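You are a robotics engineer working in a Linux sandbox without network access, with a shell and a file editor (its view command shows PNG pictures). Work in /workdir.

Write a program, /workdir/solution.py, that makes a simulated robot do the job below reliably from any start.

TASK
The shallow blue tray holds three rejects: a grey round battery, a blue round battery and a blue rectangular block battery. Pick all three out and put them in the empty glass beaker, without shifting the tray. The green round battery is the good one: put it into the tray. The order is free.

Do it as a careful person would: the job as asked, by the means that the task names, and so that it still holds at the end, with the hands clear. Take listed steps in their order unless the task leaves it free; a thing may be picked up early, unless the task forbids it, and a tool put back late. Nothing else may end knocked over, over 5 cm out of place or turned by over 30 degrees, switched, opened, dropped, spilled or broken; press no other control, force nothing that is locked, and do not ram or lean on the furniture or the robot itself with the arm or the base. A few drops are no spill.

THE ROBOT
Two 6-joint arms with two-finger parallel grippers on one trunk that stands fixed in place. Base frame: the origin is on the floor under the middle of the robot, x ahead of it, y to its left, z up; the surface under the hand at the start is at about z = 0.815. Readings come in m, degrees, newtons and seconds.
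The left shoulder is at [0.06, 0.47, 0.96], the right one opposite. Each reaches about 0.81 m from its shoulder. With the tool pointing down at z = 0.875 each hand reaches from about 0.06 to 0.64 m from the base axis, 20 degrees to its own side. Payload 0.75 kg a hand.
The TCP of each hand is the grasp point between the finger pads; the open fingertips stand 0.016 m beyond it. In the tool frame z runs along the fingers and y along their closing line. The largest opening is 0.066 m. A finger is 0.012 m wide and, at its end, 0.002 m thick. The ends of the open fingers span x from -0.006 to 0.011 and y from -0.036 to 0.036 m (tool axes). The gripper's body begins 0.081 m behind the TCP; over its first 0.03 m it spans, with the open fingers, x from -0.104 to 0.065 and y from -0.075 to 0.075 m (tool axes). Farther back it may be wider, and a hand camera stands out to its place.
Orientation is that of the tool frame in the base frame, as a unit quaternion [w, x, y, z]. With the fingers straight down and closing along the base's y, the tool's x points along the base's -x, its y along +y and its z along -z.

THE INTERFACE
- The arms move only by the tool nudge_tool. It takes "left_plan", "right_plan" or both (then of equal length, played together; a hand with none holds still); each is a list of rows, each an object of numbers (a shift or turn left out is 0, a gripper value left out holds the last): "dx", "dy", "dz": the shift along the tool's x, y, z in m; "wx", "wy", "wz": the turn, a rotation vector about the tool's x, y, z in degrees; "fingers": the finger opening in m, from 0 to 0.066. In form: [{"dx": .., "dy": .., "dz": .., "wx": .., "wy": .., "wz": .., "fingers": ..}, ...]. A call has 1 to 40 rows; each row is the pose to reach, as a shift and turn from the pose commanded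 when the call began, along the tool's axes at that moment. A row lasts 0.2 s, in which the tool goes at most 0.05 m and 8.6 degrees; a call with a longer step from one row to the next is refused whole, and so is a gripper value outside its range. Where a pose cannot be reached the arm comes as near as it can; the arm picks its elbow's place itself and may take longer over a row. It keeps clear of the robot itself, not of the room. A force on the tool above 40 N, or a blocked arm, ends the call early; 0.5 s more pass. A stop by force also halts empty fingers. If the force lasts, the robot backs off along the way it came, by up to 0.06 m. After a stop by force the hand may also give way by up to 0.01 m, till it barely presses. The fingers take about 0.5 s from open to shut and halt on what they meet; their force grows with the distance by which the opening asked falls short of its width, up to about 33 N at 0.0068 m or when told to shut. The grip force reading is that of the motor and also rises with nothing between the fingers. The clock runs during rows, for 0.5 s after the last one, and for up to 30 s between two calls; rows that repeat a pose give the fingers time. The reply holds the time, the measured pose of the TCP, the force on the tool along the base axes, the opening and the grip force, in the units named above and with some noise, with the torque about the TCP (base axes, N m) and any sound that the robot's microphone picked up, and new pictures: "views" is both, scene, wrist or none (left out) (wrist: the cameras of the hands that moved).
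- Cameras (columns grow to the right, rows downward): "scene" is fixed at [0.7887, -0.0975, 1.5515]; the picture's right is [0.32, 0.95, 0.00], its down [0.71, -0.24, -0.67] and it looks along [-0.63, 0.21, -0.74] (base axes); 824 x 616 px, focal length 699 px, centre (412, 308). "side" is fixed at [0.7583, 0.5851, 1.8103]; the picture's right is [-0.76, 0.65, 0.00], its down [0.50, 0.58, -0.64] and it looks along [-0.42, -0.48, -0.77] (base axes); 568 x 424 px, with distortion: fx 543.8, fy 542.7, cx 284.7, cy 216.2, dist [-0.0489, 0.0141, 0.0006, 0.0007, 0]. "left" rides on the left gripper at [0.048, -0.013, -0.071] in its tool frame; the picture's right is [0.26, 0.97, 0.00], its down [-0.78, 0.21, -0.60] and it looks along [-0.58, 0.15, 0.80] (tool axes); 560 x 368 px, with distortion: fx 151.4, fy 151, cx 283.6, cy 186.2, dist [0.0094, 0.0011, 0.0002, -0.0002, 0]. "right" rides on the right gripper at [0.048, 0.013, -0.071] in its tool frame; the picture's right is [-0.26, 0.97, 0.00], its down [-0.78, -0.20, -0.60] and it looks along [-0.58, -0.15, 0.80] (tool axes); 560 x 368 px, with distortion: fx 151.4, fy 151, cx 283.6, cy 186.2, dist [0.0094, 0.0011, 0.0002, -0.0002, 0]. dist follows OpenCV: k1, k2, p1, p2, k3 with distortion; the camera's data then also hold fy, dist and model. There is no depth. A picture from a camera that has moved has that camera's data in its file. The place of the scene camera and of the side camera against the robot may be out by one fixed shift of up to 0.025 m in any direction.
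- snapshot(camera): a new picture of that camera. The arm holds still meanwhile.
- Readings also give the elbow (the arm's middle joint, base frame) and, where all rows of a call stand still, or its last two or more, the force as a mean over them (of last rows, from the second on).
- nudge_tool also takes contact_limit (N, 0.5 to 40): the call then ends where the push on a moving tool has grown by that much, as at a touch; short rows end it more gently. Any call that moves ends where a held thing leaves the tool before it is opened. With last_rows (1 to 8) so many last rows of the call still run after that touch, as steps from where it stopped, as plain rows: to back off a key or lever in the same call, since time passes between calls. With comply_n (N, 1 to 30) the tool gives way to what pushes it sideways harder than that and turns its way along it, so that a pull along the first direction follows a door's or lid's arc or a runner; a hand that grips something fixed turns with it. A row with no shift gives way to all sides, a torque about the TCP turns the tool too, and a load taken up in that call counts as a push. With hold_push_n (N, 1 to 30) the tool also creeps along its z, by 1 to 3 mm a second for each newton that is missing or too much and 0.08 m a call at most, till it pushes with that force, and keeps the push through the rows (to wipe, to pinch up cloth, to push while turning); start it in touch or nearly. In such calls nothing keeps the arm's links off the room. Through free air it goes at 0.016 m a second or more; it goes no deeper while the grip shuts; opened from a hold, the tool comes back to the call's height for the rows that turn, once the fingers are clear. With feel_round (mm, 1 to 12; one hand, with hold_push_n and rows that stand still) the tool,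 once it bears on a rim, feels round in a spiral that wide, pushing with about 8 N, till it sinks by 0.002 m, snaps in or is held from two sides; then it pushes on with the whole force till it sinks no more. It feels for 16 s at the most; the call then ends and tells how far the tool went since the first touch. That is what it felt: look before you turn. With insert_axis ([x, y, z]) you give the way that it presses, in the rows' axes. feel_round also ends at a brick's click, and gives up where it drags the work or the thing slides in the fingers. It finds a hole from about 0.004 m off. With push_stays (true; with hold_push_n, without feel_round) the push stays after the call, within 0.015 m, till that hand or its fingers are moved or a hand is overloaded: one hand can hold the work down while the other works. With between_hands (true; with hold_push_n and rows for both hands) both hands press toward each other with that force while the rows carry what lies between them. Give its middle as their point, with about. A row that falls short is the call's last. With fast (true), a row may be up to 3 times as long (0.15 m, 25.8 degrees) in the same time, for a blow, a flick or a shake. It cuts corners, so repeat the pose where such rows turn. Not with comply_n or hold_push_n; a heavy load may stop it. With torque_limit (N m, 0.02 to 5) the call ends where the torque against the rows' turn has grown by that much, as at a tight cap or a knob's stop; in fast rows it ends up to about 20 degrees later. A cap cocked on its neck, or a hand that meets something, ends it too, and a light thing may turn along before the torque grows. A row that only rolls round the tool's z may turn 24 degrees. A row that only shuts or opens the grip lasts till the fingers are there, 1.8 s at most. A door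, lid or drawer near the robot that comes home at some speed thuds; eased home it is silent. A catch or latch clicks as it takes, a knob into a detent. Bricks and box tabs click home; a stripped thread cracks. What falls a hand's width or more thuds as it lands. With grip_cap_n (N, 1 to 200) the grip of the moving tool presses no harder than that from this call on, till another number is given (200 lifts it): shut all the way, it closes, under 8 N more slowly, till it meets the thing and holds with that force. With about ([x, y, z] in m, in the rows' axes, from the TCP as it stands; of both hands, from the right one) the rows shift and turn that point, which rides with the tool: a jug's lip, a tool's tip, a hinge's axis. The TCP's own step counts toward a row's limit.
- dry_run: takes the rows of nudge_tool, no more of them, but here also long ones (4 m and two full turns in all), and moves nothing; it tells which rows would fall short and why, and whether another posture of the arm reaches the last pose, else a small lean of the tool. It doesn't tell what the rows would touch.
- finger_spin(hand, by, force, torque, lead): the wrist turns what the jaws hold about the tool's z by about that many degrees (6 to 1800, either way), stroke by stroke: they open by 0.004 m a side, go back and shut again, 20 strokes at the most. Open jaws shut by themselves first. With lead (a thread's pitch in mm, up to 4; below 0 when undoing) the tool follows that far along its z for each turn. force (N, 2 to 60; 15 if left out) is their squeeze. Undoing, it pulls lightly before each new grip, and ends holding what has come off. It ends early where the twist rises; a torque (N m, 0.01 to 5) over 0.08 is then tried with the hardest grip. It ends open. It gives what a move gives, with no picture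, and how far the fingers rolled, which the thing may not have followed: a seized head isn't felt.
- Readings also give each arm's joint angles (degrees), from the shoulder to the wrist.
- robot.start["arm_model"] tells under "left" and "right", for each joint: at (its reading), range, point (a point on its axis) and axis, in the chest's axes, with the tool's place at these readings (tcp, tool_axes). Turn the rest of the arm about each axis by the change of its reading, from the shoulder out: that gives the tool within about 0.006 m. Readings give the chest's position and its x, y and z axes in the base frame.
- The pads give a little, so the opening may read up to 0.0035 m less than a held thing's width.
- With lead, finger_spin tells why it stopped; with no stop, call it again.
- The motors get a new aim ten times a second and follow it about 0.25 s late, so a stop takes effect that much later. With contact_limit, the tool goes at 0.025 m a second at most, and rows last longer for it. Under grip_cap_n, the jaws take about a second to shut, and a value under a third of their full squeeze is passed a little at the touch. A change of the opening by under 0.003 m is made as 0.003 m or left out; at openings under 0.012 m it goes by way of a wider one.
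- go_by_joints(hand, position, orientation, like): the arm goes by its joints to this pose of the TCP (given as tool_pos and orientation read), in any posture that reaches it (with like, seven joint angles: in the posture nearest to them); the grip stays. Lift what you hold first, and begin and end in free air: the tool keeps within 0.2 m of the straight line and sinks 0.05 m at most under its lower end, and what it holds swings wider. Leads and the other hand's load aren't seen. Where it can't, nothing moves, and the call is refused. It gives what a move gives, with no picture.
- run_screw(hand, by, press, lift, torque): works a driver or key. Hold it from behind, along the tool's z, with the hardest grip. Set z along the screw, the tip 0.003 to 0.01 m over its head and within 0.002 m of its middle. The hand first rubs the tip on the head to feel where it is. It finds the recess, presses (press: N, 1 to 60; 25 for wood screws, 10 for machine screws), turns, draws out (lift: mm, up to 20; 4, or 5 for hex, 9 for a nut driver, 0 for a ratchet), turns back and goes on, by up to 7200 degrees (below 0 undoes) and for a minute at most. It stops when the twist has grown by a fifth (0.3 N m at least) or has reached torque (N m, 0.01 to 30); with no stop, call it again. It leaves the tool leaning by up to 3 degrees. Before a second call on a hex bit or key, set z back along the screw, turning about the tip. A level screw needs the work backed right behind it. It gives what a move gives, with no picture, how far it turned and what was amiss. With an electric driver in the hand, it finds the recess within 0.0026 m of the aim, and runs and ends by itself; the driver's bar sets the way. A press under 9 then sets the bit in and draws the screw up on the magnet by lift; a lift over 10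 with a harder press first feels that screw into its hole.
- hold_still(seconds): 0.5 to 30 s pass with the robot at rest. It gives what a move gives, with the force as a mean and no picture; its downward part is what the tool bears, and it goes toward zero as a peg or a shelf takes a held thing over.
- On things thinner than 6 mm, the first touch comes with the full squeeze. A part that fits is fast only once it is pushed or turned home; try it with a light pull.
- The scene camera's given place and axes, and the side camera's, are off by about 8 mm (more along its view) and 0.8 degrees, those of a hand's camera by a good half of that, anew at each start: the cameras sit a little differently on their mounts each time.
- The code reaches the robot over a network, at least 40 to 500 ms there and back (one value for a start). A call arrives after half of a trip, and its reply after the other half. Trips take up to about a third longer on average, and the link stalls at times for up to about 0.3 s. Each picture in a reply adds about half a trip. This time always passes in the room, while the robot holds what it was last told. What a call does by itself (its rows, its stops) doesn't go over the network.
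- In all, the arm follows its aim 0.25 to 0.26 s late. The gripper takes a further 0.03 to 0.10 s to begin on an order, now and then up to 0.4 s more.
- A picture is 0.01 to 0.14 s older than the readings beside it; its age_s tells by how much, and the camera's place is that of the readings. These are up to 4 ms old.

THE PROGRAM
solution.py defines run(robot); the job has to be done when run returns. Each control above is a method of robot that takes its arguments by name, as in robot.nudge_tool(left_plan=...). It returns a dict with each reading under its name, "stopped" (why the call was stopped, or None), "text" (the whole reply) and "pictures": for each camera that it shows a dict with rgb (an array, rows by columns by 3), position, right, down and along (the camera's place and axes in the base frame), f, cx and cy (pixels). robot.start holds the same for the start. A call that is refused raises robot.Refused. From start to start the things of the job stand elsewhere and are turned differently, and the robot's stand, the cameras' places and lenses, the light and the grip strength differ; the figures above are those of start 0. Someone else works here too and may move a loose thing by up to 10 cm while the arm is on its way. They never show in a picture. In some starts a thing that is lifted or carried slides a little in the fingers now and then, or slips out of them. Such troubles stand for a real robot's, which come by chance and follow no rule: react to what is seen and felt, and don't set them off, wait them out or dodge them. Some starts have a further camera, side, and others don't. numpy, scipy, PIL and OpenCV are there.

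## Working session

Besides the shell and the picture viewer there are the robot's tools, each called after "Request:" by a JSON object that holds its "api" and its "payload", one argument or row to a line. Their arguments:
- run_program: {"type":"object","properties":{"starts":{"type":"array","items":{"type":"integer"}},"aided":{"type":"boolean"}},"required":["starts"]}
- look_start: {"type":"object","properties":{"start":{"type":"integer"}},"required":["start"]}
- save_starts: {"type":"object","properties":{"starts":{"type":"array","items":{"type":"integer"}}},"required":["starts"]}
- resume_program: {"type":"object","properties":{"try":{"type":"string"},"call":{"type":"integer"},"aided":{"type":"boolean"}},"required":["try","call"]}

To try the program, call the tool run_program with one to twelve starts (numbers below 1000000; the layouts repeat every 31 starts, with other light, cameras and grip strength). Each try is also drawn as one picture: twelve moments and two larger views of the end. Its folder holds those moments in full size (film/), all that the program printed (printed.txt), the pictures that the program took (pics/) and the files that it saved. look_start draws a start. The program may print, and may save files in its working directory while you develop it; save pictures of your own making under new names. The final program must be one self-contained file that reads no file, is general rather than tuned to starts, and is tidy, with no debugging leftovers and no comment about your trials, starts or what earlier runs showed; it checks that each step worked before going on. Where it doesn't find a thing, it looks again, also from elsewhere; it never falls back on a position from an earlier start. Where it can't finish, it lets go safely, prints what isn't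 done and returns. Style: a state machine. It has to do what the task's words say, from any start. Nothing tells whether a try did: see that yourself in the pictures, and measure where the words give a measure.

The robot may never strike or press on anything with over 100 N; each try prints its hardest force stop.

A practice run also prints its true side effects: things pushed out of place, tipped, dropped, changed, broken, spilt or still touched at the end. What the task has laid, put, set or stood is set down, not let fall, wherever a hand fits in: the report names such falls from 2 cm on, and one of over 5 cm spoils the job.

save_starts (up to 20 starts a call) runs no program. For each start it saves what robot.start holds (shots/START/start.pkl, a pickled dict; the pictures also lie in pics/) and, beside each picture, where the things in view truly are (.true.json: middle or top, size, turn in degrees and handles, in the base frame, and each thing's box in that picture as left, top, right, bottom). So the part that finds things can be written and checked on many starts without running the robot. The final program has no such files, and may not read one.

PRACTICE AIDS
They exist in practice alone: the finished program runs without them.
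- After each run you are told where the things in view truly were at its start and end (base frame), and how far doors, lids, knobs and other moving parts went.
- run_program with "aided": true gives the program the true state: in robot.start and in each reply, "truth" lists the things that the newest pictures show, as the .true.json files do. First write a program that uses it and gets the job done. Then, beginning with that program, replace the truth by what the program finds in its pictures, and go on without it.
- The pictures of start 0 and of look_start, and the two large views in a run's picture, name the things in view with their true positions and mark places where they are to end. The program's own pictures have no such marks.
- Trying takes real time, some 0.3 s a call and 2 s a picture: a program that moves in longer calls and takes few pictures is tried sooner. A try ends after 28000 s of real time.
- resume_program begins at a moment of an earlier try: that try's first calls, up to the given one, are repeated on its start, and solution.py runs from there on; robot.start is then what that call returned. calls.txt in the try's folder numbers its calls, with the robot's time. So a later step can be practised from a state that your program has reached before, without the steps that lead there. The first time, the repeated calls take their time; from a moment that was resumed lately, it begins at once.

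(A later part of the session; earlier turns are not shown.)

```bash
cd /workdir/dev; cat src/d_arm.py src/e_plan.py
```

```text
# ---------------------------------------------------------------- the arms

SHOULDER, ELBOW = 1, 2
CRUISE = TABLE + 0.165
JOINT_LOW = np.array([-170, -95, 10, -110, 15, -165]) * DEG
JOINT_HIGH = np.array([170, 66, 170, 110, 120, 165]) * DEG
USUAL_LAG = np.array([[-0.12, -2.2, -0.8, -0.15, -0.18, -0.2], [0.12, -0.4, -0.15, 0.12, 0.18, 0.15]]) * DEG
LAG_RANGE = np.array([0.6, 2.5, 1.2, 0.6, 0.9, 0.8]) * DEG
GRIP_FORCE = 18
LAST_BIT = 0.012


def stretch(height):
    """How far from the shoulder the wrist may go at that height above it.

    Only work near the table gets the full reach: in a nearly straight arm, friction reads as a large force.
    """
    return np.interp(height, [0.11, 0.21], [0.592, 0.572])


class Interrupted(Exception):
    """A move ended before its last row."""


class Arm:
    """One arm. Poses are those of the real hand: the readings, corrected by what its camera has shown.

    A joint stops short of its aim by friction and sag. That lag is kept for either way of turning,
    measured anew after each move and added to the next aim.
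    """

    def __init__(self, robot, name):
        self.robot, self.name = robot, name
        model, chest = robot.start['arm_model'][name], np.array(robot.start['chest position'])
        points = np.array(model['point'])
        upper = points[3] - points[1]
        self.base = chest + points[1]
        self.upper, self.fore, self.hand = length(np.array([upper, points[5] - points[3], model['tcp'] - points[5]]))
        self.crook = np.arctan2(upper @ np.cross(model['axis'][1], Z), upper[2]) - model['at'][1] * DEG
        self.mount = nominal_mount(name)
        self.skew = np.zeros(3)
        self.lag = USUAL_LAG.copy()
        self.rising = np.zeros(6, int)
        self.held = None
        self.parked = False
        self.note(robot.start)
        self.aim = self.q.copy()

    def forward(self, q):
        upper, fore = q[1] + self.crook, q[1] + q[2]
        wrist = (self.upper * np.array([np.sin(upper), 0, np.cos(upper)])
                 + self.fore * np.array([np.sin(fore), 0, np.cos(fore)]))
        waist = about(Z, q[0])
        axes = waist @ about(Y, fore) @ Rotation.from_euler('ZYZ', q[3:]).as_matrix()
        return self.base + waist @ wrist + self.hand * axes[:, 2], axes

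    def inverse(self, position, axes):
        wrist = position - self.hand * axes[..., 2] - self.base
        span = length(wrist)
        waist = np.arctan2(wrist[..., 1], wrist[..., 0])
        polar = np.arccos(wrist[..., 2] / span)
        excess = self.upper ** 2 - self.fore ** 2
        shoulder = polar - np.arccos(np.clip((span ** 2 + excess) / (2 * self.upper * span), -1, 1)) - self.crook
        fore = polar + np.arccos(np.clip((span ** 2 - excess) / (2 * self.fore * span), -1, 1))
        rest = about(Y, -fore) @ about(Z, -waist) @ axes
        return np.stack([waist, shoulder, fore - shoulder, np.arctan2(rest[..., 1, 2], rest[..., 0, 2]),
                         np.arccos(np.clip(rest[..., 2, 2], -1, 1)), np.arctan2(rest[..., 2, 1], -rest[..., 2, 0])], -1)

    @property
    def tilt(self):
        return turn([self.skew[1], self.skew[2], 0])

    def pose(self, q=None):
        position, axes = self.forward(self.q if q is None else q)
        return position + self.skew[0] * Z, self.tilt @ axes

    def tip(self, q=None):
        position, axes = self.pose(q)
        return position + axes @ TIP

    @property
    def radius(self):
        return length((self.tip() - self.base)[:2])

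    def joints(self, position, axes):
        return self.inverse(position - self.skew[0] * Z, self.tilt.T @ axes)

    def to_wrist(self, position, axes):
        return position - self.skew[0] * Z - self.hand * axes[..., 2] @ self.tilt - self.base

    def within_reach(self, position, axes):
        """The position, drawn level toward the shoulder as far as it takes to reach it."""
        wrist = self.to_wrist(position, axes)
        level = wrist * [1, 1, 0]
        beyond = length(level) - np.sqrt(np.maximum(stretch(wrist[..., 2]) ** 2 - wrist[..., 2] ** 2, 0))
        return position - unit(level) * np.maximum(beyond, 0)[..., None]

    def strain(self, position, axes):
        """A cost for poses near the end of the reach or of a joint's range; infinite beyond."""
        q, wrist = self.joints(position, axes), self.to_wrist(position, axes)
        span = length(wrist)
        room = np.minimum(q - JOINT_LOW, JOINT_HIGH - q)
        cost = (np.maximum(span - 0.57, 0) / 0.012) ** 2 + np.sum(np.maximum(1 - room[..., 3:] / (20 * DEG), 0) ** 2, -1)
        possible = (span < stretch(wrist[..., 2]) - 0.002) & (room.min(-1) > 0)
        return np.where(possible, cost + (q[..., 5] / (150 * DEG)) ** 2, np.inf)

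    def with_fixed_elbow(self, q, position, axes):
        """Joints near q that put the fingertips where that pose has them; the tool may lean a little."""
        free = [0, 1, 3, 4, 5]

        def miss(joints):
            return np.r_[position + axes @ TIP - self.tip(joints), 0.005 * turn_vector(axes @ self.pose(joints)[1].T)]

        q = q.copy()
        for _ in range(4):
            error = miss(q)
            slopes = np.stack([(error - miss(q + 1e-5 * np.eye(6)[k])) / 1e-5 for k in free], 1)
            q[free] += np.linalg.lstsq(slopes, error, rcond=None)[0]
        return q

    def note(self, reply):
        w, x, y, z = reply[self.name + '_orientation']
        self.q = self.inverse(np.array(reply[self.name + '_tool_pos']), Rotation.from_quat([x, y, z, w]).as_matrix())
        self.opening = reply[self.name + '_grip_width']
        self.reply = reply

    def send(self, aims, **options):
        """Play aims, given as joint angles, as rows of nudge_tool."""
        fingers = {'fingers': float(options.pop('fingers'))} if 'fingers' in options else {}
        self.parked = False
        for first in range(0, len(aims), 40):
            start, start_axes = self.forward(self.aim)
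            rows = []
            for aim in aims[first:first + 40]:
                position, axes = self.forward(aim)
                values = np.r_[(position - start) @ start_axes, turn_vector(start_axes.T @ axes) / DEG]
                rows.append(dict(zip(('dx', 'dy', 'dz', 'wx', 'wy', 'wz'), map(float, values)), **fingers))
            self.note(self.robot.nudge_tool(**{self.name + '_plan': rows}, **options))
            self.aim = aim
            if self.reply['stopped']:
                raise Interrupted(self.reply['stopped'])

    def follow(self, path, **options):
        """Bring the joints themselves along the path, and come to rest."""
        aims, aim, last = [], self.aim, self.q
        for q in path:
            moves = np.abs(q - last) > 0.03 * DEG
            self.rising = np.where(moves, q > last, self.rising)
            last = np.where(moves, q, last)
            following = np.where(moves, q + self.lag[self.rising, range(6)], aim)
            count = self.rows_between(aim, following, 0.045, 8 * DEG)
            aims += list(np.linspace(aim, following, count + 1)[1:])
            aim = following
        self.send(aims + [aim] * 2, **options)
        self.lag[self.rising, range(6)] = self.aim - self.q
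        self.lag = np.clip(self.lag, USUAL_LAG - LAG_RANGE, USUAL_LAG + LAG_RANGE)

    def rows_between(self, a, b, shift, angle):
        (start, start_axes), (end, end_axes) = self.forward(a), self.forward(b)
        turned = max(length(turn_vector(start_axes.T @ end_axes)), np.abs(b - a).max() / 2)
        return int(max(length(end - start) / shift, turned / angle)) + 1

    def column(self, q):
        """Joints on the way from q straight up to cruising height."""
        position, axes = self.pose(q)
        rise = CRUISE - self.tip(q)[2]
        steps = np.linspace(0, rise, int(rise / 0.02) + 2) if rise > 0.003 else [0]
        return [self.joints(self.within_reach(position + step * Z, axes), axes) for step in steps]

    def crossing(self, a, b):
        """Joints on a straight way from a to b that starts and ends softly."""
        start, end = self.pose(a)[0], self.pose(b)[0]
        path = []
        for phase in np.linspace(0, np.pi, self.rows_between(a, b, 0.022, 4.5 * DEG) + 2)[1:]:
            share = (1 - np.cos(phase)) / 2
            axes = self.pose(a + share * (b - a))[1]
            path.append(self.joints(self.within_reach(start + share * (end - start), axes), axes))
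        return path

    def travel(self, position, axes, **options):
        """Go up, across above everything of the job, and down to the pose. The fingers move only once they are up."""
        up = self.column(self.q)
        if len(up) > 1:
            self.follow(up[1:])
        if self.tip(self.aim - USUAL_LAG[self.rising, range(6)])[2] > self.tip()[2] + 0.008:
            self.restate(self.aim)
        self.lag = USUAL_LAG.copy()
        down = self.column(self.joints(self.within_reach(position, axes), axes))[::-1]
        self.follow(self.crossing(self.q, down[0]) + down[1:], **options)

    def restate(self, aim):
        """Give the aim outright. Rows only count from the last aim, which the robot changes when it gives way."""
        position, axes = self.forward(aim)
        x, y, z, w = Rotation.from_matrix(axes).as_quat().tolist()
        self.note(self.robot.go_by_joints(hand=self.name, position=position.tolist(), orientation=[w, x, y, z],
                                          like=self.reply[self.name + '_joint angles']))
        self.aim = aim
        self.rising = (self.aim - self.q > USUAL_LAG.mean(0)).astype(int)

    def creep(self, position, axes, rise, **options):
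        """A short, exact move to that far above the pose, from where sink() leads to it.

        The elbow keeps still, so that its play stays out of it.
        """
        arc = min(rise, LAST_BIT)
        goal = self.with_fixed_elbow(self.q, position + (rise - arc) * Z, axes)
        goal[SHOULDER] -= arc / self.radius
        self.follow(np.linspace(self.q, goal, self.rows_between(self.q, goal, 0.005, 2 * DEG) + 1)[1:], **options)

    def line_up(self, position, axes):
        """Whether the shoulder alone would bring the fingertips to that pose; if not, turn the other joints to suit."""
        goal = self.with_fixed_elbow(self.q, position, axes)
        goal[SHOULDER] = self.q[SHOULDER]
        if length(self.tip(goal) - self.tip()) < 0.0022:
            return True
        self.follow([goal])
        return False

    def sink(self, height):
        """Lower the fingertips to that height by the shoulder alone, in steps that make up for its sticking.

        Returns how far above it they have ended, which is more than a little only if they stand on something.
        """
        down = np.eye(6)[SHOULDER] / self.radius
        aim = self.aim.copy()
        aim[SHOULDER] = max(aim[SHOULDER], self.q[SHOULDER] + self.lag[1, SHOULDER])
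        left, owed = self.tip()[2] - height, 0
        while left > 0.0016:
            if owed > 1.2 * DEG * self.radius:
                self.send([aim - owed * down] * 2)
                break
            step = max(left - owed - 0.005, 0.0015)
            aim = aim + step * down
            self.send([aim] * 2)
            sunk = left - (self.tip()[2] - height)
            left, owed = left - sunk, max(owed + step - sunk, 0)
        return left

    def lift_off(self):
        """Start upward by the shoulder alone, so that nothing is dragged while its friction turns round."""
        height, aim = self.tip()[2], self.aim.copy()
        aim[SHOULDER] = min(aim[SHOULDER], self.q[SHOULDER] + 0.8 * self.lag[0, SHOULDER])
        for _ in range(6):
            aim = aim - 0.7 * DEG * np.eye(6)[SHOULDER]
            self.send(list(np.linspace(self.aim, aim, 4)[1:]))
            if self.tip()[2] > height + 0.003:
                break
        self.rising[SHOULDER] = 0
        self.lag[0, SHOULDER] = self.aim[SHOULDER] - self.q[SHOULDER]

    def set_fingers(self, opening, rows=4):
        self.send([self.aim] * rows, fingers=np.clip(opening, 0, MAX_OPENING), grip_cap_n=GRIP_FORCE)

    def look(self):
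        """The view of the hand's camera, without what the fingers hide."""
        picture = (self.reply.get('pictures') or {}).get(self.name) or self.picture()
        position, axes = self.pose()
        view = View(picture, position + axes @ self.mount[0], axes @ self.mount[1], position)
        hide_fingers(view, position, axes, self.opening)
        return view

    def picture(self):
        return self.robot.snapshot(camera=self.name)['pictures'][self.name]

    def adjust(self, view, skew):
        view.correct(skew)
        self.skew = self.skew + skew

    @property
    def rest_place(self):
        return np.array([0.28, 0.9 * self.base[1], TABLE + 0.27])

    def park(self):
        if not self.parked:
            self.travel(self.rest_place, DOWN)
            self.parked = True

    def regain(self):
        """Get clear of the table and give the arm a known aim, when its aim is not known."""
        position, axes = self.pose()
        if position[2] < CRUISE:
            lifted = self.within_reach(np.r_[position[:2], CRUISE + 0.04], axes)
            rows = [dict(zip(('dx', 'dy', 'dz'), map(float, share * (lifted - position) @ axes)))
                    for share in np.linspace(0, 1, 11)[1:]]
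            self.note(self.robot.nudge_tool(**{self.name + '_plan': rows}))
            position, axes = self.pose()
        self.restate(self.joints(self.within_reach(position + 0.03 * Z, axes), axes))


# ---------------------------------------------------------------- choosing poses

BODY = (((-0.039, -0.075, -0.112), (0.030, 0.075, -0.076)),
        ((0.030, -0.026, -0.100), (0.066, 0.026, -0.072)),
        ((-0.105, -0.027, -0.145), (-0.039, 0.027, -0.100)),
        ((-0.030, -0.030, -0.230), (0.030, 0.030, -0.112)))
TRAY_CLEARANCE = 0.0032
DEEPEST_PINCH = 0.020


@dataclass
class Plan:
    arm: Arm
    position: np.ndarray
    axes: np.ndarray
    opening: float
    cost: float


def tool_axes(heading, pitch, roll):
    """Tool down and closing across the heading, its tip swung along the heading, then rolled about it."""
    return about(Z, heading) @ about(X, roll) @ about(Y, -pitch) @ DOWN


def box_skin(low, high):
    ticks = [np.linspace(a, b, int((b - a) / 0.02) + 2) for a, b in zip(low, high)]
    points = combinations(*ticks)
    return points[(np.isclose(points, low) | np.isclose(points, high)).any(1)]


BODY_POINTS = np.vstack([box_skin(*box) for box in BODY])


def finger_points(opening):
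    heights = 0.016 - np.array([0, 3, 6, 10, 14, 18, 22, 27, 33, 40, 48, 57, 66, 82]) / 1000
    table = np.array(FINGER)[::-1]
    sections = np.array([np.interp(heights, table[:, 0], column) for column in table.T]).T
    return np.vstack([finger_corners(opening, side, sections) for side in (-1, 1)])


def tip_corners(opening):
    return np.vstack([finger_corners(opening, side, FINGER[:1]) for side in (-1, 1)])


def lowest(points, axes):
    """How high above the TCP the lowest of these points of the tool is."""
    return (axes[..., 2, :] @ points.T).min(-1)


def crowding(gap, wanted):
    """A cost for a gap narrower than wanted; infinite where hardly any is left."""
    return np.where(gap < 0.25 * wanted, np.inf, 10 * np.maximum(1 - gap / wanted, 0) ** 2)


def best_plan(arm, positions, axes, costs, opening, things, spot, held=None, slack=0):
    """The cheapest pose at the spot that the arm can come down to without touching the things.

    With some slack, the fingertips may brush past the low ones.
    """
    costs = costs + arm.strain(positions, axes)
    order = np.argsort(costs)[:np.isfinite(costs).sum()]
    slim = finger_points(opening)
    if held is not None:
        slim = np.vstack([slim, held.world(held.corners())])
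    points = np.vstack([slim, BODY_POINTS])
    best = None
    for first in range(0, len(order), 32):
        batch = order[first:first + 32]
        if best is not None and costs[batch[0]] >= best.cost:
            break
        turned = points @ axes[batch].transpose(0, 2, 1)
        cloud = np.stack([arm.within_reach(positions[batch] + rise * Z, axes[batch])[:, None] + turned
                          for rise in (0, 0.04, 0.08)], 1)
        total = costs[batch] + crowding(cloud[:, 0, len(slim):, 2].min(1) - TABLE, 0.05)
        for thing in things:
            within = thing.surrounds(spot)
            if thing.shape == 'beaker' and not within:
                total += crowding(thing.distance(cloud, within).min((1, 2)), 0.025)
            elif length(thing.centre - positions[batch[0]]) < 0.2:
                wanted = 0.009 if within and held is not None else 0.004
                total += crowding(thing.distance(cloud[:, 0], within).min(1) + slack, wanted + slack)
        k = total.argmin()
        if total[k] < (np.inf if best is None else best.cost):
            best = Plan(arm, positions[batch[k]], axes[batch[k]], opening, total[k])
    return best


def pinches(battery, widest):
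    """Headings along which the battery can be pinched, each with its width."""
    across = [(axis, half) for axis, half in zip(battery.axes.T, battery.half) if abs(axis[2]) < 0.5 and 2 * half < widest]
    return [(np.arctan2(-side * axis[0], side * axis[1]), 2 * half) for axis, half in across for side in (1, -1)]


def grasp_position(battery, axes, opening):
    """Where the TCP goes so that the pads meet the battery's middle, or its upper part if it is tall."""
    low = max(battery.bottom + TRAY_CLEARANCE * battery.on_tray_floor, battery.top - DEEPEST_PINCH)
    height = low - lowest(tip_corners(opening - 0.007), axes)
    tip = axes @ TIP
    back = (max(battery.centre[2], low + 0.008 * (battery.shape == 'block')) - height - tip[..., 2]) / axes[..., 2, 2]
    position = battery.centre - tip - axes[..., 2] * back[..., None]
    position[..., 2] = height
    return position


def plan_grasp(arm, battery, pitch, things):
    round_one = battery.shape == 'cell'
    options = combinations(np.arange(-15, 16, 5), np.arange(-15, 16, 7.5))
    costs = np.sum((options / ([8, 10] if round_one else [5, 7])) ** 2, 1) + (pitch / (28 * DEG)) ** 2
    roll, twist = options.T * DEG
    plans = []
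    for heading, width in pinches(battery, 0.03):
        opening = width + (0.013 if round_one else 0.020)
        axes = tool_axes(heading + twist, pitch, roll)
        positions = grasp_position(battery, axes, opening)
        plans.append(best_plan(arm, positions, axes, costs + 50 * width, opening, things, battery.centre))
    return cheapest(plans)


def plan_tight_grasp(arm, battery, pitch, things):
    """A grasp of a battery that lies close to something: off its middle, less deep, or by its ends."""
    spare_depth = min(2 * battery.half_height - TRAY_CLEARANCE, DEEPEST_PINCH) - 0.009
    options = combinations([0, -3, 3], [0, -2, 2, -3.5, 3.5, -5, 5], [0, 0.5, 1] if battery.shape == 'block' else [0],
                           np.linspace(-5, 5, 9))
    costs = np.sum((options / [4, 3, 1, 3.5]) ** 2, 1) + (pitch / (28 * DEG)) ** 2
    offsets, step_between_tips = options[:, :3] * [0.001, 0.001, spare_depth], options[:, 3] * 0.001
    plans = []
    for heading, width in pinches(battery, MAX_OPENING):
        opening = width + 0.009
        axes = tool_axes(heading, pitch, np.arcsin(step_between_tips / width))
        positions = grasp_position(battery, axes, opening) + offsets @ about(Z, heading).T
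        plans.append(best_plan(arm, positions, axes, costs + 30 * width, opening, things, battery.centre, slack=0.005))
    return cheapest(plans)


def cheapest(plans):
    return min(filter(None, plans), key=lambda plan: plan.cost, default=None)


def as_held(battery, position, axes):
    """The battery in the tool frame once the fingers, closing at that pose, have squared and centred it."""
    held = battery.seen_from(position, axes)
    if held.shape == 'cell' and abs(held.axes[1, 0]) < 0.5:
        along = unit(held.axes[:, 0] * [1, 0, 1])
        squared = np.array([along, Y, np.cross(along, Y)]).T
    else:
        across = held.axes[:, np.abs(held.axes[1]).argmax()]
        squared = turn(np.cross(across * np.sign(across[1]), Y)) @ held.axes
    return held.at(held.centre * [1, 0, 1], squared)


def width_of(held):
    return 2 * np.abs(held.axes[1]) @ held.half


def plan_drop(arm, held, beaker, things):
    """A pose that holds the battery as deep in the beaker as there is room for."""
    heading, pitch, roll, depth = combinations(np.arange(0, 360, 20) * DEG, np.arange(-40, 41, 10) * DEG,
                                               np.arange(-30, 31, 10) * DEG, [0.028, 0.022, 0.016, 0.010, 0.004]).T
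    axes = tool_axes(heading, pitch, roll)
    positions = np.r_[beaker.centre[:2], beaker.top] - depth[:, None] * Z - axes @ held.centre
    turned = arm.joints(positions, axes)[:, 5] - arm.q[5]
    costs = ((pitch / (35 * DEG)) ** 2 + (roll / (20 * DEG)) ** 2 + ((0.028 - depth) / 0.014) ** 2
             + (turned / (150 * DEG)) ** 2)
    return best_plan(arm, positions, axes, costs, width_of(held) + 0.006, things, beaker.centre, held)


def set_down_position(held, axes, spot):
    """Where the TCP goes so that battery and fingertips end just above the spot."""
    points = np.vstack([tip_corners(width_of(held) + 0.006), held.world(held.corners())])
    position = spot - axes @ held.centre
    position[..., 2] = spot[..., 2] + TRAY_CLEARANCE - lowest(points, axes)
    return position


def plan_set_down(arm, held, spots, spot_costs, things):
    """A pose that lays the battery level on one of the spots."""
    by_its_sleeve = held.shape == 'cell' and abs(held.axes[1, 0]) < 0.5
    along = held.axes[:, 0 if by_its_sleeve else np.abs(held.axes[0]).argmax()]
    heading, slant, roll, index = combinations(np.arange(0, 360, 15) * DEG, np.array([-8, 0, 8]) * DEG,
                                               np.arange(-16, 17, 8) * DEG, range(len(spots))).T
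    index = index.astype(int)
    axes = tool_axes(heading, np.arctan(-along[2] / along[0]) + slant, roll)
    costs = (slant / (5 * DEG)) ** 2 + (roll / (10 * DEG)) ** 2 + spot_costs[index]
    return best_plan(arm, set_down_position(held, axes, spots[index]), axes, costs, width_of(held) + 0.006,
                     things, spots[0], held)


def others(world, name):
    return [thing for thing in world.values() if thing.name != name]


def plan_delivery(arm, held, world):
    things = others(world, held.name)
    if held.name != GOOD:
        return plan_drop(arm, held, world['beaker'], things)
    tray = world['tray']
    spots = combinations([-0.008, 0, 0.008], [-0.03, -0.015, 0, 0.015, 0.03], [TRAY_FLOOR - tray.half[2]])
    return plan_set_down(arm, held, tray.world(spots), (length(spots[:, :2]) / 0.03) ** 2, things)


def plan_move(arms, battery, world, deliver, tight):
    """The best grasp of the battery from which it can also be delivered; its cost covers both."""
    things = others(world, battery.name)
    planner, step = (plan_tight_grasp, 12) if tight else (plan_grasp, 6)
    grasps = [planner(arm, battery, pitch, things) for arm in arms for pitch in np.arange(-48, 49, step) * DEG]
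    best = None
    for grasp in sorted(filter(None, grasps), key=lambda plan: plan.cost):
        if best is not None and grasp.cost >= best.cost:
            break
        delivery = deliver(grasp.arm, as_held(battery, grasp.position, grasp.axes), world)
        if delivery is not None:
            best = cheapest([best, replace(grasp, cost=grasp.cost + delivery.cost)])
    return best


def plan_look(arms, point, distance):
    """A pose, at cruising height or above, with the point in the free part of the hand's picture."""
    heading, pitch, roll = combinations(np.arange(-90, 91, 15) * DEG, np.arange(-20, 61, 10) * DEG,
                                        np.arange(-20, 21, 10) * DEG).T
    axes = tool_axes(heading, pitch, roll)
    sight = axes @ unit(np.array([-0.1, 0, 1]))
    eyes = point - sight * np.maximum(distance, (CRUISE + 0.09 - point[2]) / -sight[:, 2])[:, None]
    costs = (np.arccos(-sight[:, 2]) / (20 * DEG)) ** 2 + (roll / (20 * DEG)) ** 2
    return cheapest(best_plan(arm, eyes - axes @ arm.mount[0], axes, costs + 0.3 * arm.parked, MAX_OPENING, [], point)
                    for arm in arms)
```

```bash
cd /workdir/dev; cat src/f_job.py; cat tail.py; cat tail_slip.py; cat lib.py
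```

```text
# ---------------------------------------------------------------- the job

HOVER = 0.06
MOST_SETBACKS = 14
SWEEP = combinations([0.42, 0.28, 0.58], [0.0, -0.26, 0.24], [TABLE])

# How far the hand's height and tilt may be off when it first looks at a shape, and on a further look close by.
FIRST_LOOK = {'tray': (0.008, 3 * DEG, 3 * DEG), 'beaker': (0.005, 0.5 * DEG, 0.5 * DEG),
              'cell': (0.005, 0, 0), 'block': (0.005, 0, 0)}
FURTHER_LOOK = {'tray': (0.0005, 0.2 * DEG, 0.2 * DEG), 'beaker': (0.002, 0.2 * DEG, 0.2 * DEG),
                'cell': (0.002, 0, 0), 'block': (0.002, 0, 0)}
LEAST_SCORE = {'tray': 0.25, 'beaker': 0.25, 'cell': 0.35, 'block': 0.35}


class State(Enum):
    PREPARE = auto()
    SURVEY = auto()
    CHOOSE = auto()
    APPROACH = auto()
    GRASP = auto()
    CARRY = auto()
    RELEASE = auto()
    VERIFY = auto()
    RECOVER = auto()
    FINISH = auto()
    DONE = auto()


class Job:
    """Each state is a method that does its step, checks it and returns the next state."""

    def __init__(self, robot):
        self.robot = robot
        self.arms = [Arm(robot, 'left'), Arm(robot, 'right')]
        self.world = {}
        self.to_do = [*REJECTS, GOOD]
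        self.given_up = {}
        self.overviews = {}
        self.battery = None
        self.place = None
        self.plan = None
        self.setbacks = 0

    def run(self):
        state = State.PREPARE
        while state is not State.DONE:
            try:
                state = getattr(self, state.name.lower())()
            except (Interrupted, self.robot.Refused) as trouble:
                state = self.setback(f'{state.name.lower()} was cut short: {trouble}', State.RECOVER)
        for name, reason in self.given_up.items():
            print(f'Not done: the {name} is not in its place ({reason}).')
        if not self.given_up:
            print('Done: the three rejects are in the beaker and the green battery is in the tray.')

    def setback(self, what, state=State.SURVEY):
        """Something is not as thought, so nothing that was seen before is trusted any more."""
        print(f'Setback: {what}')
        self.world.clear()
        return self.again(state, 1)

    def again(self, state, weight=0.25):
        """Go back to that state, unless the job has gone back too often."""
        self.setbacks += weight
        if self.setbacks <= MOST_SETBACKS:
            return state
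        self.give_up(self.to_do, 'too many setbacks')
        if self.setbacks > MOST_SETBACKS + 3:
            return State.DONE
        return state if state is State.RECOVER else State.FINISH

    def give_up(self, names, reason):
        self.given_up.update(dict.fromkeys(names, reason))
        self.to_do = [name for name in self.to_do if name not in self.given_up]

    @property
    def due(self):
        """The batteries whose turn it is: the rejects first, so that the good one finds room in the tray."""
        return [name for name in self.to_do if name != GOOD] or self.to_do[:]

    # ------------------------------------------------------------ states

    def prepare(self):
        for arm in self.arms:
            self.arm = arm
            arm.regain()
            arm.travel(arm.rest_place, DOWN, fingers=MAX_OPENING)
            pictures = [self.robot.start['pictures'][arm.name], arm.picture()]
            eye, axes, share = calibrate_mount(pictures, arm.name)
            if share < 0.7:
                arm.travel(arm.rest_place + [0.05, -0.3 * arm.base[1], -0.07], about(Y, 15 * DEG) @ DOWN)
                eye, axes, share = calibrate_mount(pictures + [arm.picture()], arm.name)
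            arm.mount = eye, axes
            arm.park()
        return State.SURVEY

    def survey(self):
        """Find whatever is needed next and has no known place."""
        for arm in self.arms:
            arm.park()
        self.overviews = {name: fixed_view(self.robot.snapshot(camera=name)['pictures'][name])
                          for name in self.robot.start['pictures'] if name not in ('left', 'right')}
        for name in ('tray', 'beaker'):
            if name not in self.world and not self.seek(name):
                self.give_up(self.to_do, f'the {name} was not found')
                return State.FINISH
        for view in self.overviews.values():
            align(view, self.world['tray'])
        if self.arm.held is not None:
            return State.CARRY
        for name in self.due:
            if name not in self.world and not self.seek(name):
                if name != GOOD and self.lies_in_beaker(name):
                    self.to_do.remove(name)
                else:
                    self.give_up([name], 'it was not found')
        return State.CHOOSE

    def choose(self):
        if GOOD in self.to_do and GOOD in self.world and self.in_tray(self.world[GOOD]):
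            self.to_do.remove(GOOD)
        if not self.to_do:
            return State.FINISH
        if any(name not in self.world for name in ('tray', 'beaker', *self.due)):
            return State.SURVEY
        self.battery, self.plan = self.plan_pick(self.arms, self.due)
        if self.plan is None:
            self.give_up(self.due, 'no hand can get at it')
            return State.CHOOSE
        self.use(self.plan.arm)
        return State.APPROACH

    def approach(self):
        """Hover over the battery and see whether the planned grasp still suits it."""
        arm, plan, expected = self.arm, self.plan, self.world[self.battery]
        arm.travel(plan.position + HOVER * Z, plan.axes, fingers=plan.opening, views='wrist')
        if not self.sight_battery(FIRST_LOOK, 0.02):
            return self.lost(self.battery)
        if self.beaker_has_moved():
            return self.lost('beaker')
        battery = self.world[self.battery]
        axes = about(Z, yaw_change(expected, battery))[None] @ plan.axes
        self.plan = best_plan(arm, grasp_position(battery, axes, plan.opening), axes, 0, plan.opening,
                              others(self.world, battery.name), battery.centre)
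        if self.plan is None or abs(battery.top - expected.top) > 0.004:
            _, self.plan = self.plan_pick([arm], [battery.name])
        if self.plan is None:
            return self.again(State.CHOOSE)
        suits = self.plan.opening == plan.opening and self.hovers_over(self.plan)
        return State.GRASP if suits else self.again(State.APPROACH)

    def grasp(self):
        arm, opening = self.arm, self.plan.opening
        offset = self.plan.position - grasp_position(self.world[self.battery], self.plan.axes, opening)

        def target(axes):
            return grasp_position(self.world[self.battery], axes, opening) + offset

        in_tray = self.world[self.battery].on_tray_floor
        if not self.close_in(target, lambda: self.sight_battery(FURTHER_LOOK, 0.004), (0.028, LAST_BIT), in_tray):
            arm.lift_off()
            return self.lost(self.battery)
        held = as_held(self.world[self.battery], *arm.pose())
        arm.set_fingers(0, rows=7)
        if not grips(arm, held):
            arm.set_fingers(opening)
            arm.lift_off()
            return self.setback(f'the fingers missed the {self.battery}')
        arm.held = held
        del self.world[self.battery]
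        arm.lift_off()
        return State.CARRY

    def carry(self):
        """Bring the battery over its place and see whether the planned release still suits."""
        arm = self.arm
        self.place = 'tray' if self.battery == GOOD else 'beaker'
        self.plan = plan_delivery(arm, arm.held, self.world)
        if self.plan is None:
            self.place, self.plan = None, self.plan_relay(arm, arm.held, self.world)
            if self.plan is None:
                self.give_up(self.to_do, f'no place was found for the {self.battery}')
                return State.FINISH
        plan, place = self.plan, self.world.get(self.place)
        arm.travel(plan.position + self.hover_height() * Z, plan.axes, views='wrist')
        if not grips(arm, arm.held):
            return self.setback(f'the {self.battery} has slipped out', State.RECOVER)
        if not self.sight_place(FIRST_LOOK, 0.025):
            return self.lost(self.place)
        if place is not None:
            self.plan = replace(plan, position=plan.position + self.world[self.place].centre - place.centre)
        return State.RELEASE if self.hovers_over(self.plan) else self.again(State.CARRY)

    def release(self):
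        arm, plan = self.arm, self.plan
        spot = plan.position + plan.axes @ arm.held.centre
        if self.place is not None:
            spot = self.world[self.place].local(spot)

        def target(axes):
            middle = spot if self.place is None else self.world[self.place].world(spot)
            if self.place == 'beaker':
                return middle - axes @ arm.held.centre
            return set_down_position(arm.held, axes, np.r_[middle[:2], surface_under(middle, self.world.get('tray'))])

        rise = self.hover_height() - 0.025 if self.place == 'beaker' else 0.03
        if not self.close_in(target, lambda: self.sight_place(FURTHER_LOOK, 0.008), [rise], self.place == 'tray'):
            arm.lift_off()
            return self.lost(self.place)
        if not grips(arm, arm.held):
            return self.setback(f'the {self.battery} has slipped out', State.RECOVER)
        laid, arm.held = arm.held.carried_by(*arm.pose()), None
        arm.set_fingers(plan.opening)
        arm.lift_off()
        if self.place != 'beaker':
            self.world[self.battery] = standing(laid, self.world.get('tray'))
        return State.VERIFY

    def verify(self):
        """See from above that the battery is where it was let go."""
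        if self.place == 'beaker':
            if not self.lies_in_beaker(self.battery):
                return self.setback(f'the {self.battery} does not show in the beaker')
            self.to_do.remove(self.battery)
            return State.CHOOSE
        laid = self.world.pop(self.battery)
        self.look_for(self.place or self.battery, laid.centre)
        return self.again(State.CHOOSE)

    def recover(self):
        arm = self.arm
        arm.regain()
        arm.parked = False
        if arm.held is not None and not grips(arm, arm.held):
            arm.held = None
        return State.SURVEY if self.to_do else State.FINISH

    def finish(self):
        """Lay down anything still held and take both hands away."""
        arm = self.arm
        if arm.held is not None:
            plan = self.plan_relay(arm, arm.held, self.world)
            if plan is not None:
                arm.travel(plan.position + 0.03 * Z, plan.axes)
                arm.creep(plan.position, plan.axes, LAST_BIT)
                arm.sink((plan.position + plan.axes @ TIP)[2])
                arm.held = None
                arm.set_fingers(plan.opening)
                arm.lift_off()
        for arm in self.arms:
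            arm.park()
        return State.DONE

    # ------------------------------------------------------------ moving

    def use(self, arm):
        for other in self.arms:
            if other is not arm:
                other.park()
        self.arm = arm

    def hover_height(self):
        """How far above the release pose the hand and its load are well clear of their place."""
        if self.place != 'beaker':
            return HOVER
        held = self.arm.held
        points = np.vstack([tip_corners(self.plan.opening), held.world(held.corners())])
        return self.world['beaker'].top + 0.035 - self.plan.position[2] - lowest(points, self.plan.axes)

    def hovers_over(self, plan):
        position, axes = self.arm.pose()
        wanted = self.arm.within_reach(np.r_[plan.position[:2], position[2]], plan.axes)
        return length(wanted - position) < 0.014 and length(turn_vector(axes.T @ plan.axes)) < 9 * DEG

    def close_in(self, target, sight, rises, in_tray):
        """Come down to target(axes), looking again at each of the rises above it; False if the way is not as seen.

        In the tray the hand must not end too low, or its fingers would drag the tray along.
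        """
        arm, axes = self.arm, self.plan.axes
        for rise in rises:
            arm.creep(target(axes), axes, rise, views='wrist')
            if not sight():
                return False
        for attempt in range(3):
            if attempt:
                arm.lift_off()
            if attempt or rises[-1] > LAST_BIT:
                arm.creep(target(axes), axes, LAST_BIT)
            for _ in range(2):
                axes = arm.pose()[1]
                if arm.line_up(target(axes), axes):
                    break
            left = arm.sink((target(axes) + axes @ TIP)[2])
            if left > -0.0012 or not in_tray:
                break
        return left < 0.009

    def plan_pick(self, arms, names):
        """One of the batteries and its grasp: to take it straight to its place, if possible, and with room to spare."""
        for deliver, tight in ((plan_delivery, False), (self.plan_relay, False), (self.plan_relay, True)):
            for name in names:
                plan = plan_move(arms, self.world[name], self.world, deliver, tight)
                if plan is not None:
                    return name, plan
        return None, None

    def plan_relay(self, arm, held, world):
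        """Lay the battery on bare table where both hands can reach it."""
        spots = combinations(np.arange(0.28, 0.53, 0.04), np.arange(-0.2, 0.21, 0.04), [TABLE])
        spots = spots[np.any([is_bare(view, spots) for view in self.overviews.values()], axis=0)]
        costs = (np.max([length(spots - each.base) for each in self.arms], axis=0) / 0.2) ** 2
        order = np.argsort(costs)[:12]
        return plan_set_down(arm, held, spots[order], costs[order], others(world, held.name)) if len(spots) else None

    # ------------------------------------------------------------ looking

    def lost(self, name):
        return self.setback(f'the {name} is no longer where it was')

    def beaker_has_moved(self):
        """Whether a fixed camera clearly shows the beaker elsewhere than it did in the survey."""
        for name, old in self.overviews.items():
            new = View(self.robot.snapshot(camera=name)['pictures'][name], old.eye, old.axes, old.pivot)
            (before, sure), (now, surer) = (relocate(view, self.world['beaker'], 0.12) for view in (old, new))
            if min(sure, surer) > 0.45 and length(now.centre - before.centre) > 0.025:
                return True
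        return False

    def in_tray(self, thing):
        return 'tray' in self.world and self.world['tray'].surrounds(thing.centre)

    def view(self):
        """The working hand's view, without what its fingers and its load hide."""
        arm, view = self.arm, self.arm.look()
        if arm.held is not None:
            load = arm.held.carried_by(*arm.pose())
< truncated lines 339-353 >
...ted))
            for name, item in self.world.items():
                if name in (*REJECTS, GOOD) and self.in_tray(item):
                    self.world[name] = item.at(fitted.centre + spin @ (item.centre - old.centre), spin @ item.axes)
        if thing.shape == 'cell' and looks is FIRST_LOOK:
            fitted = facing_its_cap(view, fitted)
        self.world[thing.name] = standing(fitted, self.world.get('tray')) if battery else fitted
        return True

    def sight(self, view, name, looks, radius):
        """Update a thing that should be within radius of its noted place; False if it is not there."""
        thing = self.world[name]
        if name == 'tray' and looks is FURTHER_LOOK:
            return self.accept(view, thing, 1, looks)
        if name in self.to_do and looks is FIRST_LOOK:
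            found = locate(view, MODELS[name], self.world.get('tray'), [(thing.centre, radius)])
            return self.accept(view, *found[0], looks)
        return self.accept(view, *relocate(view, thing, radius), looks)

    def sight_battery(self, looks, radius):
        view = self.view()
        if self.in_tray(self.world[self.battery]):
            if not self.sight(view, 'tray', looks, radius) and looks is FIRST_LOOK:
                return False
            radius = min(radius, 0.012)
        return self.sight(view, self.battery, looks, radius)

    def sight_place(self, looks, radius):
        view = self.view()
        return self.place is None or self.sight(view, self.place, looks, radius)

    def look_at(self, point):
        """The view of a hand from above the point; None if no hand gets there."""
        plan = plan_look(self.arms if self.arm.held is None else [self.arm], point, 0.2)
        if plan is None:
            return None
        self.use(plan.arm)
        opening = {} if self.arm.held is not None else {'fingers': MAX_OPENING}
        self.arm.travel(plan.position, plan.axes, views='wrist', **opening)
        return self.view()

    def look_for(self, name, point):
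        """Look from above the point for the thing, anywhere in the picture."""
        model = MODELS[name]
        view = self.look_at(np.r_[point[:2], TABLE + 2 * model.half[2]])
        if view is None:
            return False
        self.hide_known(view, name)
        for thing, score in candidates(view, model, self.world.get('tray'))[:2]:
            if score > 0.4 and self.accept(view, thing, score, FIRST_LOOK):
                if name == 'tray':
                    self.list_tray(view)
                return True
        return False

    def hide_known(self, view, name):
        """Leave out the things that could be taken for the named battery."""
        if name in (*REJECTS, GOOD):
            for thing in others(self.world, name):
                if thing.shape != 'tray':
                    view.hide(thing.world(thing.corners()), 0)

    def list_tray(self, view):
        """Note the batteries that lie in the tray."""
        tray = self.world['tray']
        view.clear *= view.silhouette(tray.world(np.vstack([tray.corners(), tray.corners() + 0.03 * Z])))
        for name in self.to_do:
            if name != getattr(self.arm.held, 'name', None):
                thing, score = locate(view, MODELS[name], tray, [(tray.centre, 0.055)])[0]
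                if score > 0.55 and self.in_tray(thing) and self.accept(view, thing, score, FIRST_LOOK):
                    view.hide(self.world[name].world(thing.corners()), 0)

    def seek(self, name):
        """Look for the thing where the fixed cameras suggest it, and then all over the work area."""
        hints = []
        for view in self.overviews.values():
            clear = view.clear.copy()
            self.hide_known(view, name)
            hints += candidates(view, MODELS[name], self.world.get('tray'))[:3]
            view.clear = clear
        points = []
        for thing, score in sorted(hints, key=lambda hint: -hint[1]):
            if score > LEAST_SCORE[thing.shape] and all(length(thing.centre - point) > 0.06 for point in points):
                points.append(thing.centre)
        return any(self.look_for(name, point) for point in [*points[:3], *SWEEP])

    def lies_in_beaker(self, name):
        beaker = self.world['beaker']
        view = self.look_at(beaker.centre + beaker.half[2] * Z)
        if view is None or not self.sight(view, 'beaker', FIRST_LOOK, 0.05):
            del self.world['beaker']
            return False
        return shows_in_beaker(view, self.world['beaker'], MODELS[name].colour)


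def grips(arm, held):
    return -0.0045 < arm.opening - width_of(held) < 0.004


def yaw_change(before, after):
    """The smallest turn about the vertical that lays one pose of a symmetric thing on the other."""
    k = np.abs(before.axes[2]).argmin() if before.shape == 'block' else 0
    a, b = before.axes[:, k], after.axes[:, k]
    return (np.arctan2(np.cross(a, b)[2], a @ b) + np.pi / 2) % np.pi - np.pi / 2


def fixed_view(picture):
    axes = Rotation.from_matrix(np.array([picture['right'], picture['down'], picture['along']]).T).as_matrix()
    eye = np.array(picture['position'], float)
    return View(picture, eye, axes, eye)


def align(view, tray):
    """Shift a fixed camera so that it sees the tray where the hand's camera does."""
    seen, score = relocate(view, tray, 0.06)
    if score > 0.3:
        view.eye = view.eye + tray.centre - seen.centre


def run(robot):
    Job(robot).run()


# ======== dev logging (not in the final program)
import pickle as _pk, time as _tm, traceback as _tb
_LOG, _TXT = [], []
class _Spy:
    def __init__(s, r): s._r = r; s.start = r.start; s.Refused = r.Refused; _LOG.append(('start', r.start, None)); s.t = 0
    def __getattr__(s, n):
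        f = getattr(s._r, n)
        def call(**k):
            r = f(**k); s.t = r.get('t', s.t); _LOG.append((n, r, {a: b for a, b in k.items() if not a.endswith('plan')})); return r
        return call
def _say(*a): _TXT.append(f'[{len(_LOG)-1}] ' + ' '.join(map(str, a)))
def _mm(v): return np.round(np.asarray(v) * 1000, 1)
def _wrap(owner, name, after):
    f = getattr(owner, name) if not isinstance(owner, dict) else owner[name]
    def g(*a, **k):
        r = f(*a, **k); after(r, *a, **k); return r
    if isinstance(owner, dict): owner[name] = g
    else: setattr(owner, name, g)
def _yaw(t): return round(float(np.degrees(np.arctan2(t.axes[1, 0], t.axes[0, 0]))), 1)
def _truth(name):
    for _, r, _k in _LOG[::-1]:
        t = r.get('truth')
        if t:
            t = t.get('things', t) if isinstance(t, dict) else t
            return [x for x in t if 'centre' in x and name in x['name']]
    return []
for _s in State:
    if _s is not State.DONE:
        _wrap(Job, _s.name.lower(), lambda r, j, _s=_s: _say('==', _s.name, '->', r.name, j.arm.name, j.battery, 't', round(j.robot.t), 'w', j.arm.opening,
              '' if _s.name not in ('CHOOSE', 'CARRY') or not j.plan else f'cost {j.plan.cost:.1f} lean {np.degrees(np.arccos(-j.plan.axes[2,2])):.0f} roll {np.degrees(np.arcsin(j.plan.axes[2,1])):.0f}',
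              '' if _s.name not in ('GRASP', 'RELEASE', 'VERIFY') else [(x['name'][:7], x['centre']) for n in ('tray', 'beaker') for x in _truth(n)]))
_wrap(globals(), 'refine', lambda r, v, t, sp: _say('  refine', t.name, _mm(r[0].centre), _yaw(r[0]), 'moved', _mm(r[0].centre - t.centre)[:2], 'skew', np.round(r[1] * [1000, 57.3, 57.3], 1), 'share', round(r[2], 2)))
_wrap(Job, 'accept', lambda r, j, v, t, sc, l: _say('  accept', t.name, round(float(sc), 2), r, 'armskew', np.round(j.arm.skew * [1000, 57.3, 57.3], 1)))
_wrap(globals(), 'calibrate_mount', lambda r, p, h: _say('  mount', h, _mm(r[0] - nominal_mount(h)[0]), round(r[2], 2)))
_wrap(Arm, 'creep', lambda r, a, p, ax, rise, **k: _say('  creep', rise, 'off', _mm(a.tip() - p - ax @ TIP), 'lean', round(float(np.degrees(length(turn_vector(ax.T @ a.pose()[1])))), 1), 'lag', np.round((a.aim - a.q) / DEG, 2), a.rising))
_LAST = []
_wrap(Arm, 'line_up', lambda r, a, p, ax: (_LAST.append(p + ax @ TIP), _say('  line_up', r, 'off', _mm(a.tip() - p - ax @ TIP), 'lag', np.round((a.aim - a.q) / DEG, 2), a.rising)))
_wrap(Arm, 'sink', lambda r, a, h: _say('  sink left', _mm(r), 'off', _mm(a.tip() - _LAST[-1]) if _LAST else None, 'lag', np.round(a.lag[:, 1] / DEG, 2), 'STUCK' if r > 0.0016 else ''))
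_wrap(Arm, 'travel', lambda r, a, p, ax, **k: _say('  travel', a.name, _mm(p).round(), 'miss', _mm(a.pose()[0] - p), 'lag', np.round((a.aim - a.q) / DEG, 2), a.rising))
_wrap(Arm, 'lift_off', lambda r, a: _say('  lift lag', np.round((a.aim - a.q) / DEG, 2)))
_wrap(Arm, 'restate', lambda r, a, aim: _say('  restate', a.name, np.round((a.aim - a.q) / DEG, 2)))
_LOOKS = []
_wrap(Job, 'view', lambda r, j: _LOOKS.append((len(_LOG) - 1, j.arm.name, j.arm.mount, j.arm.skew.copy(), j.arm.pose(), j.arm.opening,
      {n: (t.centre, t.axes) for n, t in j.world.items()}, None if j.arm.held is None else (j.arm.held.name, j.arm.held.centre, j.arm.held.axes))))
_print = print
def print(*a): _say('PRINT', *a); _print(*a)
_run = run
def run(robot):
    np.set_printoptions(suppress=True, linewidth=200)
    spy = _Spy(robot)
    try: _run(spy)
    except Exception: print(_tb.format_exc())
    open('trace.txt', 'w').write('\n'.join(_TXT) + '\n'); _pk.dump(_LOG, open('log.pkl', 'wb')); _pk.dump(_LOOKS, open('looks.pkl', 'wb'))


# ======== dev logging (not in the final program)
import pickle as _pk, time as _tm, traceback as _tb
_LOG, _TXT = [], []
class _Spy:
    def __init__(s, r): s._r = r; s.start = r.start; s.Refused = r.Refused; _LOG.append(('start', r.start, None)); s.t = 0
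    def __getattr__(s, n):
        f = getattr(s._r, n)
        def call(**k):
            r = f(**k); s.t = r.get('t', s.t); _LOG.append((n, r, {a: b for a, b in k.items() if not a.endswith('plan')})); return r
        return call
def _say(*a): _TXT.append(f'[{len(_LOG)-1}] ' + ' '.join(map(str, a)))
def _mm(v): return np.round(np.asarray(v) * 1000, 1)
def _wrap(owner, name, after):
    f = getattr(owner, name) if not isinstance(owner, dict) else owner[name]
    def g(*a, **k):
        r = f(*a, **k); after(r, *a, **k); return r
    if isinstance(owner, dict): owner[name] = g
    else: setattr(owner, name, g)
def _yaw(t): return round(float(np.degrees(np.arctan2(t.axes[1, 0], t.axes[0, 0]))), 1)
def _truth(name):
    for _, r, _k in _LOG[::-1]:
        t = r.get('truth')
        if t:
            t = t.get('things', t) if isinstance(t, dict) else t
            return [x for x in t if 'centre' in x and name in x['name']]
    return []
for _s in State:
    if _s is not State.DONE:
        _wrap(Job, _s.name.lower(), lambda r, j, _s=_s: _say('==', _s.name, '->', r.name, j.arm.name, j.battery, 't', round(j.robot.t), 'w', j.arm.opening,
              '' if _s.name not in ('CHOOSE', 'CARRY') or not j.plan else f'cost {j.plan.cost:.1f} lean {np.degrees(np.arccos(-j.plan.axes[2,2])):.0f} roll {np.degrees(np.arcsin(j.plan.axes[2,1])):.0f}',
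              '' if _s.name not in ('GRASP', 'RELEASE', 'VERIFY') else [(x['name'][:7], x['centre']) for n in ('tray', 'beaker') for x in _truth(n)]))
_wrap(globals(), 'refine', lambda r, v, t, sp: _say('  refine', t.name, _mm(r[0].centre), _yaw(r[0]), 'moved', _mm(r[0].centre - t.centre)[:2], 'skew', np.round(r[1] * [1000, 57.3, 57.3], 1), 'share', round(r[2], 2)))
_wrap(Job, 'accept', lambda r, j, v, t, sc, l: _say('  accept', t.name, round(float(sc), 2), r, 'armskew', np.round(j.arm.skew * [1000, 57.3, 57.3], 1)))
_wrap(globals(), 'calibrate_mount', lambda r, p, h: _say('  mount', h, _mm(r[0] - nominal_mount(h)[0]), round(r[2], 2)))
_wrap(Arm, 'creep', lambda r, a, p, ax, rise, **k: _say('  creep', rise, 'off', _mm(a.tip() - p - ax @ TIP), 'lean', round(float(np.degrees(length(turn_vector(ax.T @ a.pose()[1])))), 1), 'lag', np.round((a.aim - a.q) / DEG, 2), a.rising))
_LAST = []
_wrap(Arm, 'line_up', lambda r, a, p, ax: (_LAST.append(p + ax @ TIP), _say('  line_up', r, 'off', _mm(a.tip() - p - ax @ TIP), 'lag', np.round((a.aim - a.q) / DEG, 2), a.rising)))
_wrap(Arm, 'sink', lambda r, a, h: _say('  sink left', _mm(r), 'off', _mm(a.tip() - _LAST[-1]) if _LAST else None, 'lag', np.round(a.lag[:, 1] / DEG, 2), 'STUCK' if r > 0.0016 else ''))
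_wrap(Arm, 'travel', lambda r, a, p, ax, **k: _say('  travel', a.name, _mm(p).round(), 'miss', _mm(a.pose()[0] - p), 'lag', np.round((a.aim - a.q) / DEG, 2), a.rising))
_wrap(Arm, 'lift_off', lambda r, a: _say('  lift lag', np.round((a.aim - a.q) / DEG, 2)))
_wrap(Arm, 'restate', lambda r, a, aim: _say('  restate', a.name, np.round((a.aim - a.q) / DEG, 2)))
_LOOKS = []
_wrap(Job, 'view', lambda r, j: _LOOKS.append((len(_LOG) - 1, j.arm.name, j.arm.mount, j.arm.skew.copy(), j.arm.pose(), j.arm.opening,
      {n: (t.centre, t.axes) for n, t in j.world.items()}, None if j.arm.held is None else (j.arm.held.name, j.arm.held.centre, j.arm.held.axes))))
_print = print
def print(*a): _say('PRINT', *a); _print(*a)
_run = run
def run(robot):
    np.set_printoptions(suppress=True, linewidth=200)
    spy = _Spy(robot)
    try: _run(spy)
    except Exception: print(_tb.format_exc())
    open('trace.txt', 'w').write('\n'.join(_TXT) + '\n'); _pk.dump(_LOG, open('log.pkl', 'wb')); _pk.dump(_LOOKS, open('looks.pkl', 'wb'))
_DROPPED = []
_carry = Job.carry
def _slipping(j):
    if j.battery not in _DROPPED and j.battery != GOOD:
        _DROPPED.append(j.battery)
        a = j.arm; up = a.column(a.q); rng = np.random.default_rng(int(abs(a.q.sum()) * 1e6))
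        a.follow(up[1:rng.integers(3, 8)])
        a.set_fingers(a.opening + 0.01); a.set_fingers(0)
        raise Interrupted('inj')
    return _carry(j)
Job.carry = _slipping
from common import *; import core as C
np.set_printoptions(suppress=True,precision=1,linewidth=200)
def looks(run): return pickle.load(open(glob.glob(f'/workdir/runs/{run}*/looks.pkl')[0],'rb'))
def tr(r):
    t=r['truth']; t=t.get('things',t) if isinstance(t,dict) else t
    return [x for x in t if 'centre' in x]
def mkview(log,L):
    idx,hand,mount,skew,(pos,ax),opening,world,held=L
    v=C.View(log[idx][1]['pictures'][hand],pos+ax@mount[0],ax@mount[1],pos); C.hide_fingers(v,pos,ax,opening); return v
def img(v,s=1): 
    im=(np.clip(v.rgb[:,:,::-1]*0.85,0,1)**0.8*255).astype(np.uint8)
    return cv2.resize(im,None,fx=s,fy=s,interpolation=cv2.INTER_CUBIC) if s!=1 else im.copy()
def crop(v,pt,r=60,s=4,things=(),im=None):
    u=v.pixels(np.array(pt)[None])[0].round().astype(int)
    M=np.array([[s,0,(r-u[0])*s],[0,s,(r-u[1])*s]],float)
    im=cv2.warpAffine(img(v) if im is None else im,M,(2*r*s,2*r*s),flags=cv2.INTER_CUBIC)
    for t,c in things:
        for p in v.pixels(t.outline(v.eye,48)[0]):
            q=M@np.r_[p,1]
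            if abs(q).max()<5000: cv2.circle(im,(int(q[0]*8),int(q[1]*8)),8,c,-1,cv2.LINE_AA,3)
    return im
def ev(v,c): return cv2.cvtColor(((v.evidence(c)*v.clear+1)*127).astype(np.uint8),cv2.COLOR_GRAY2BGR)
def label(im,t): cv2.putText(im,str(t),(4,16),0,0.55,(0,255,255),2); return im
```

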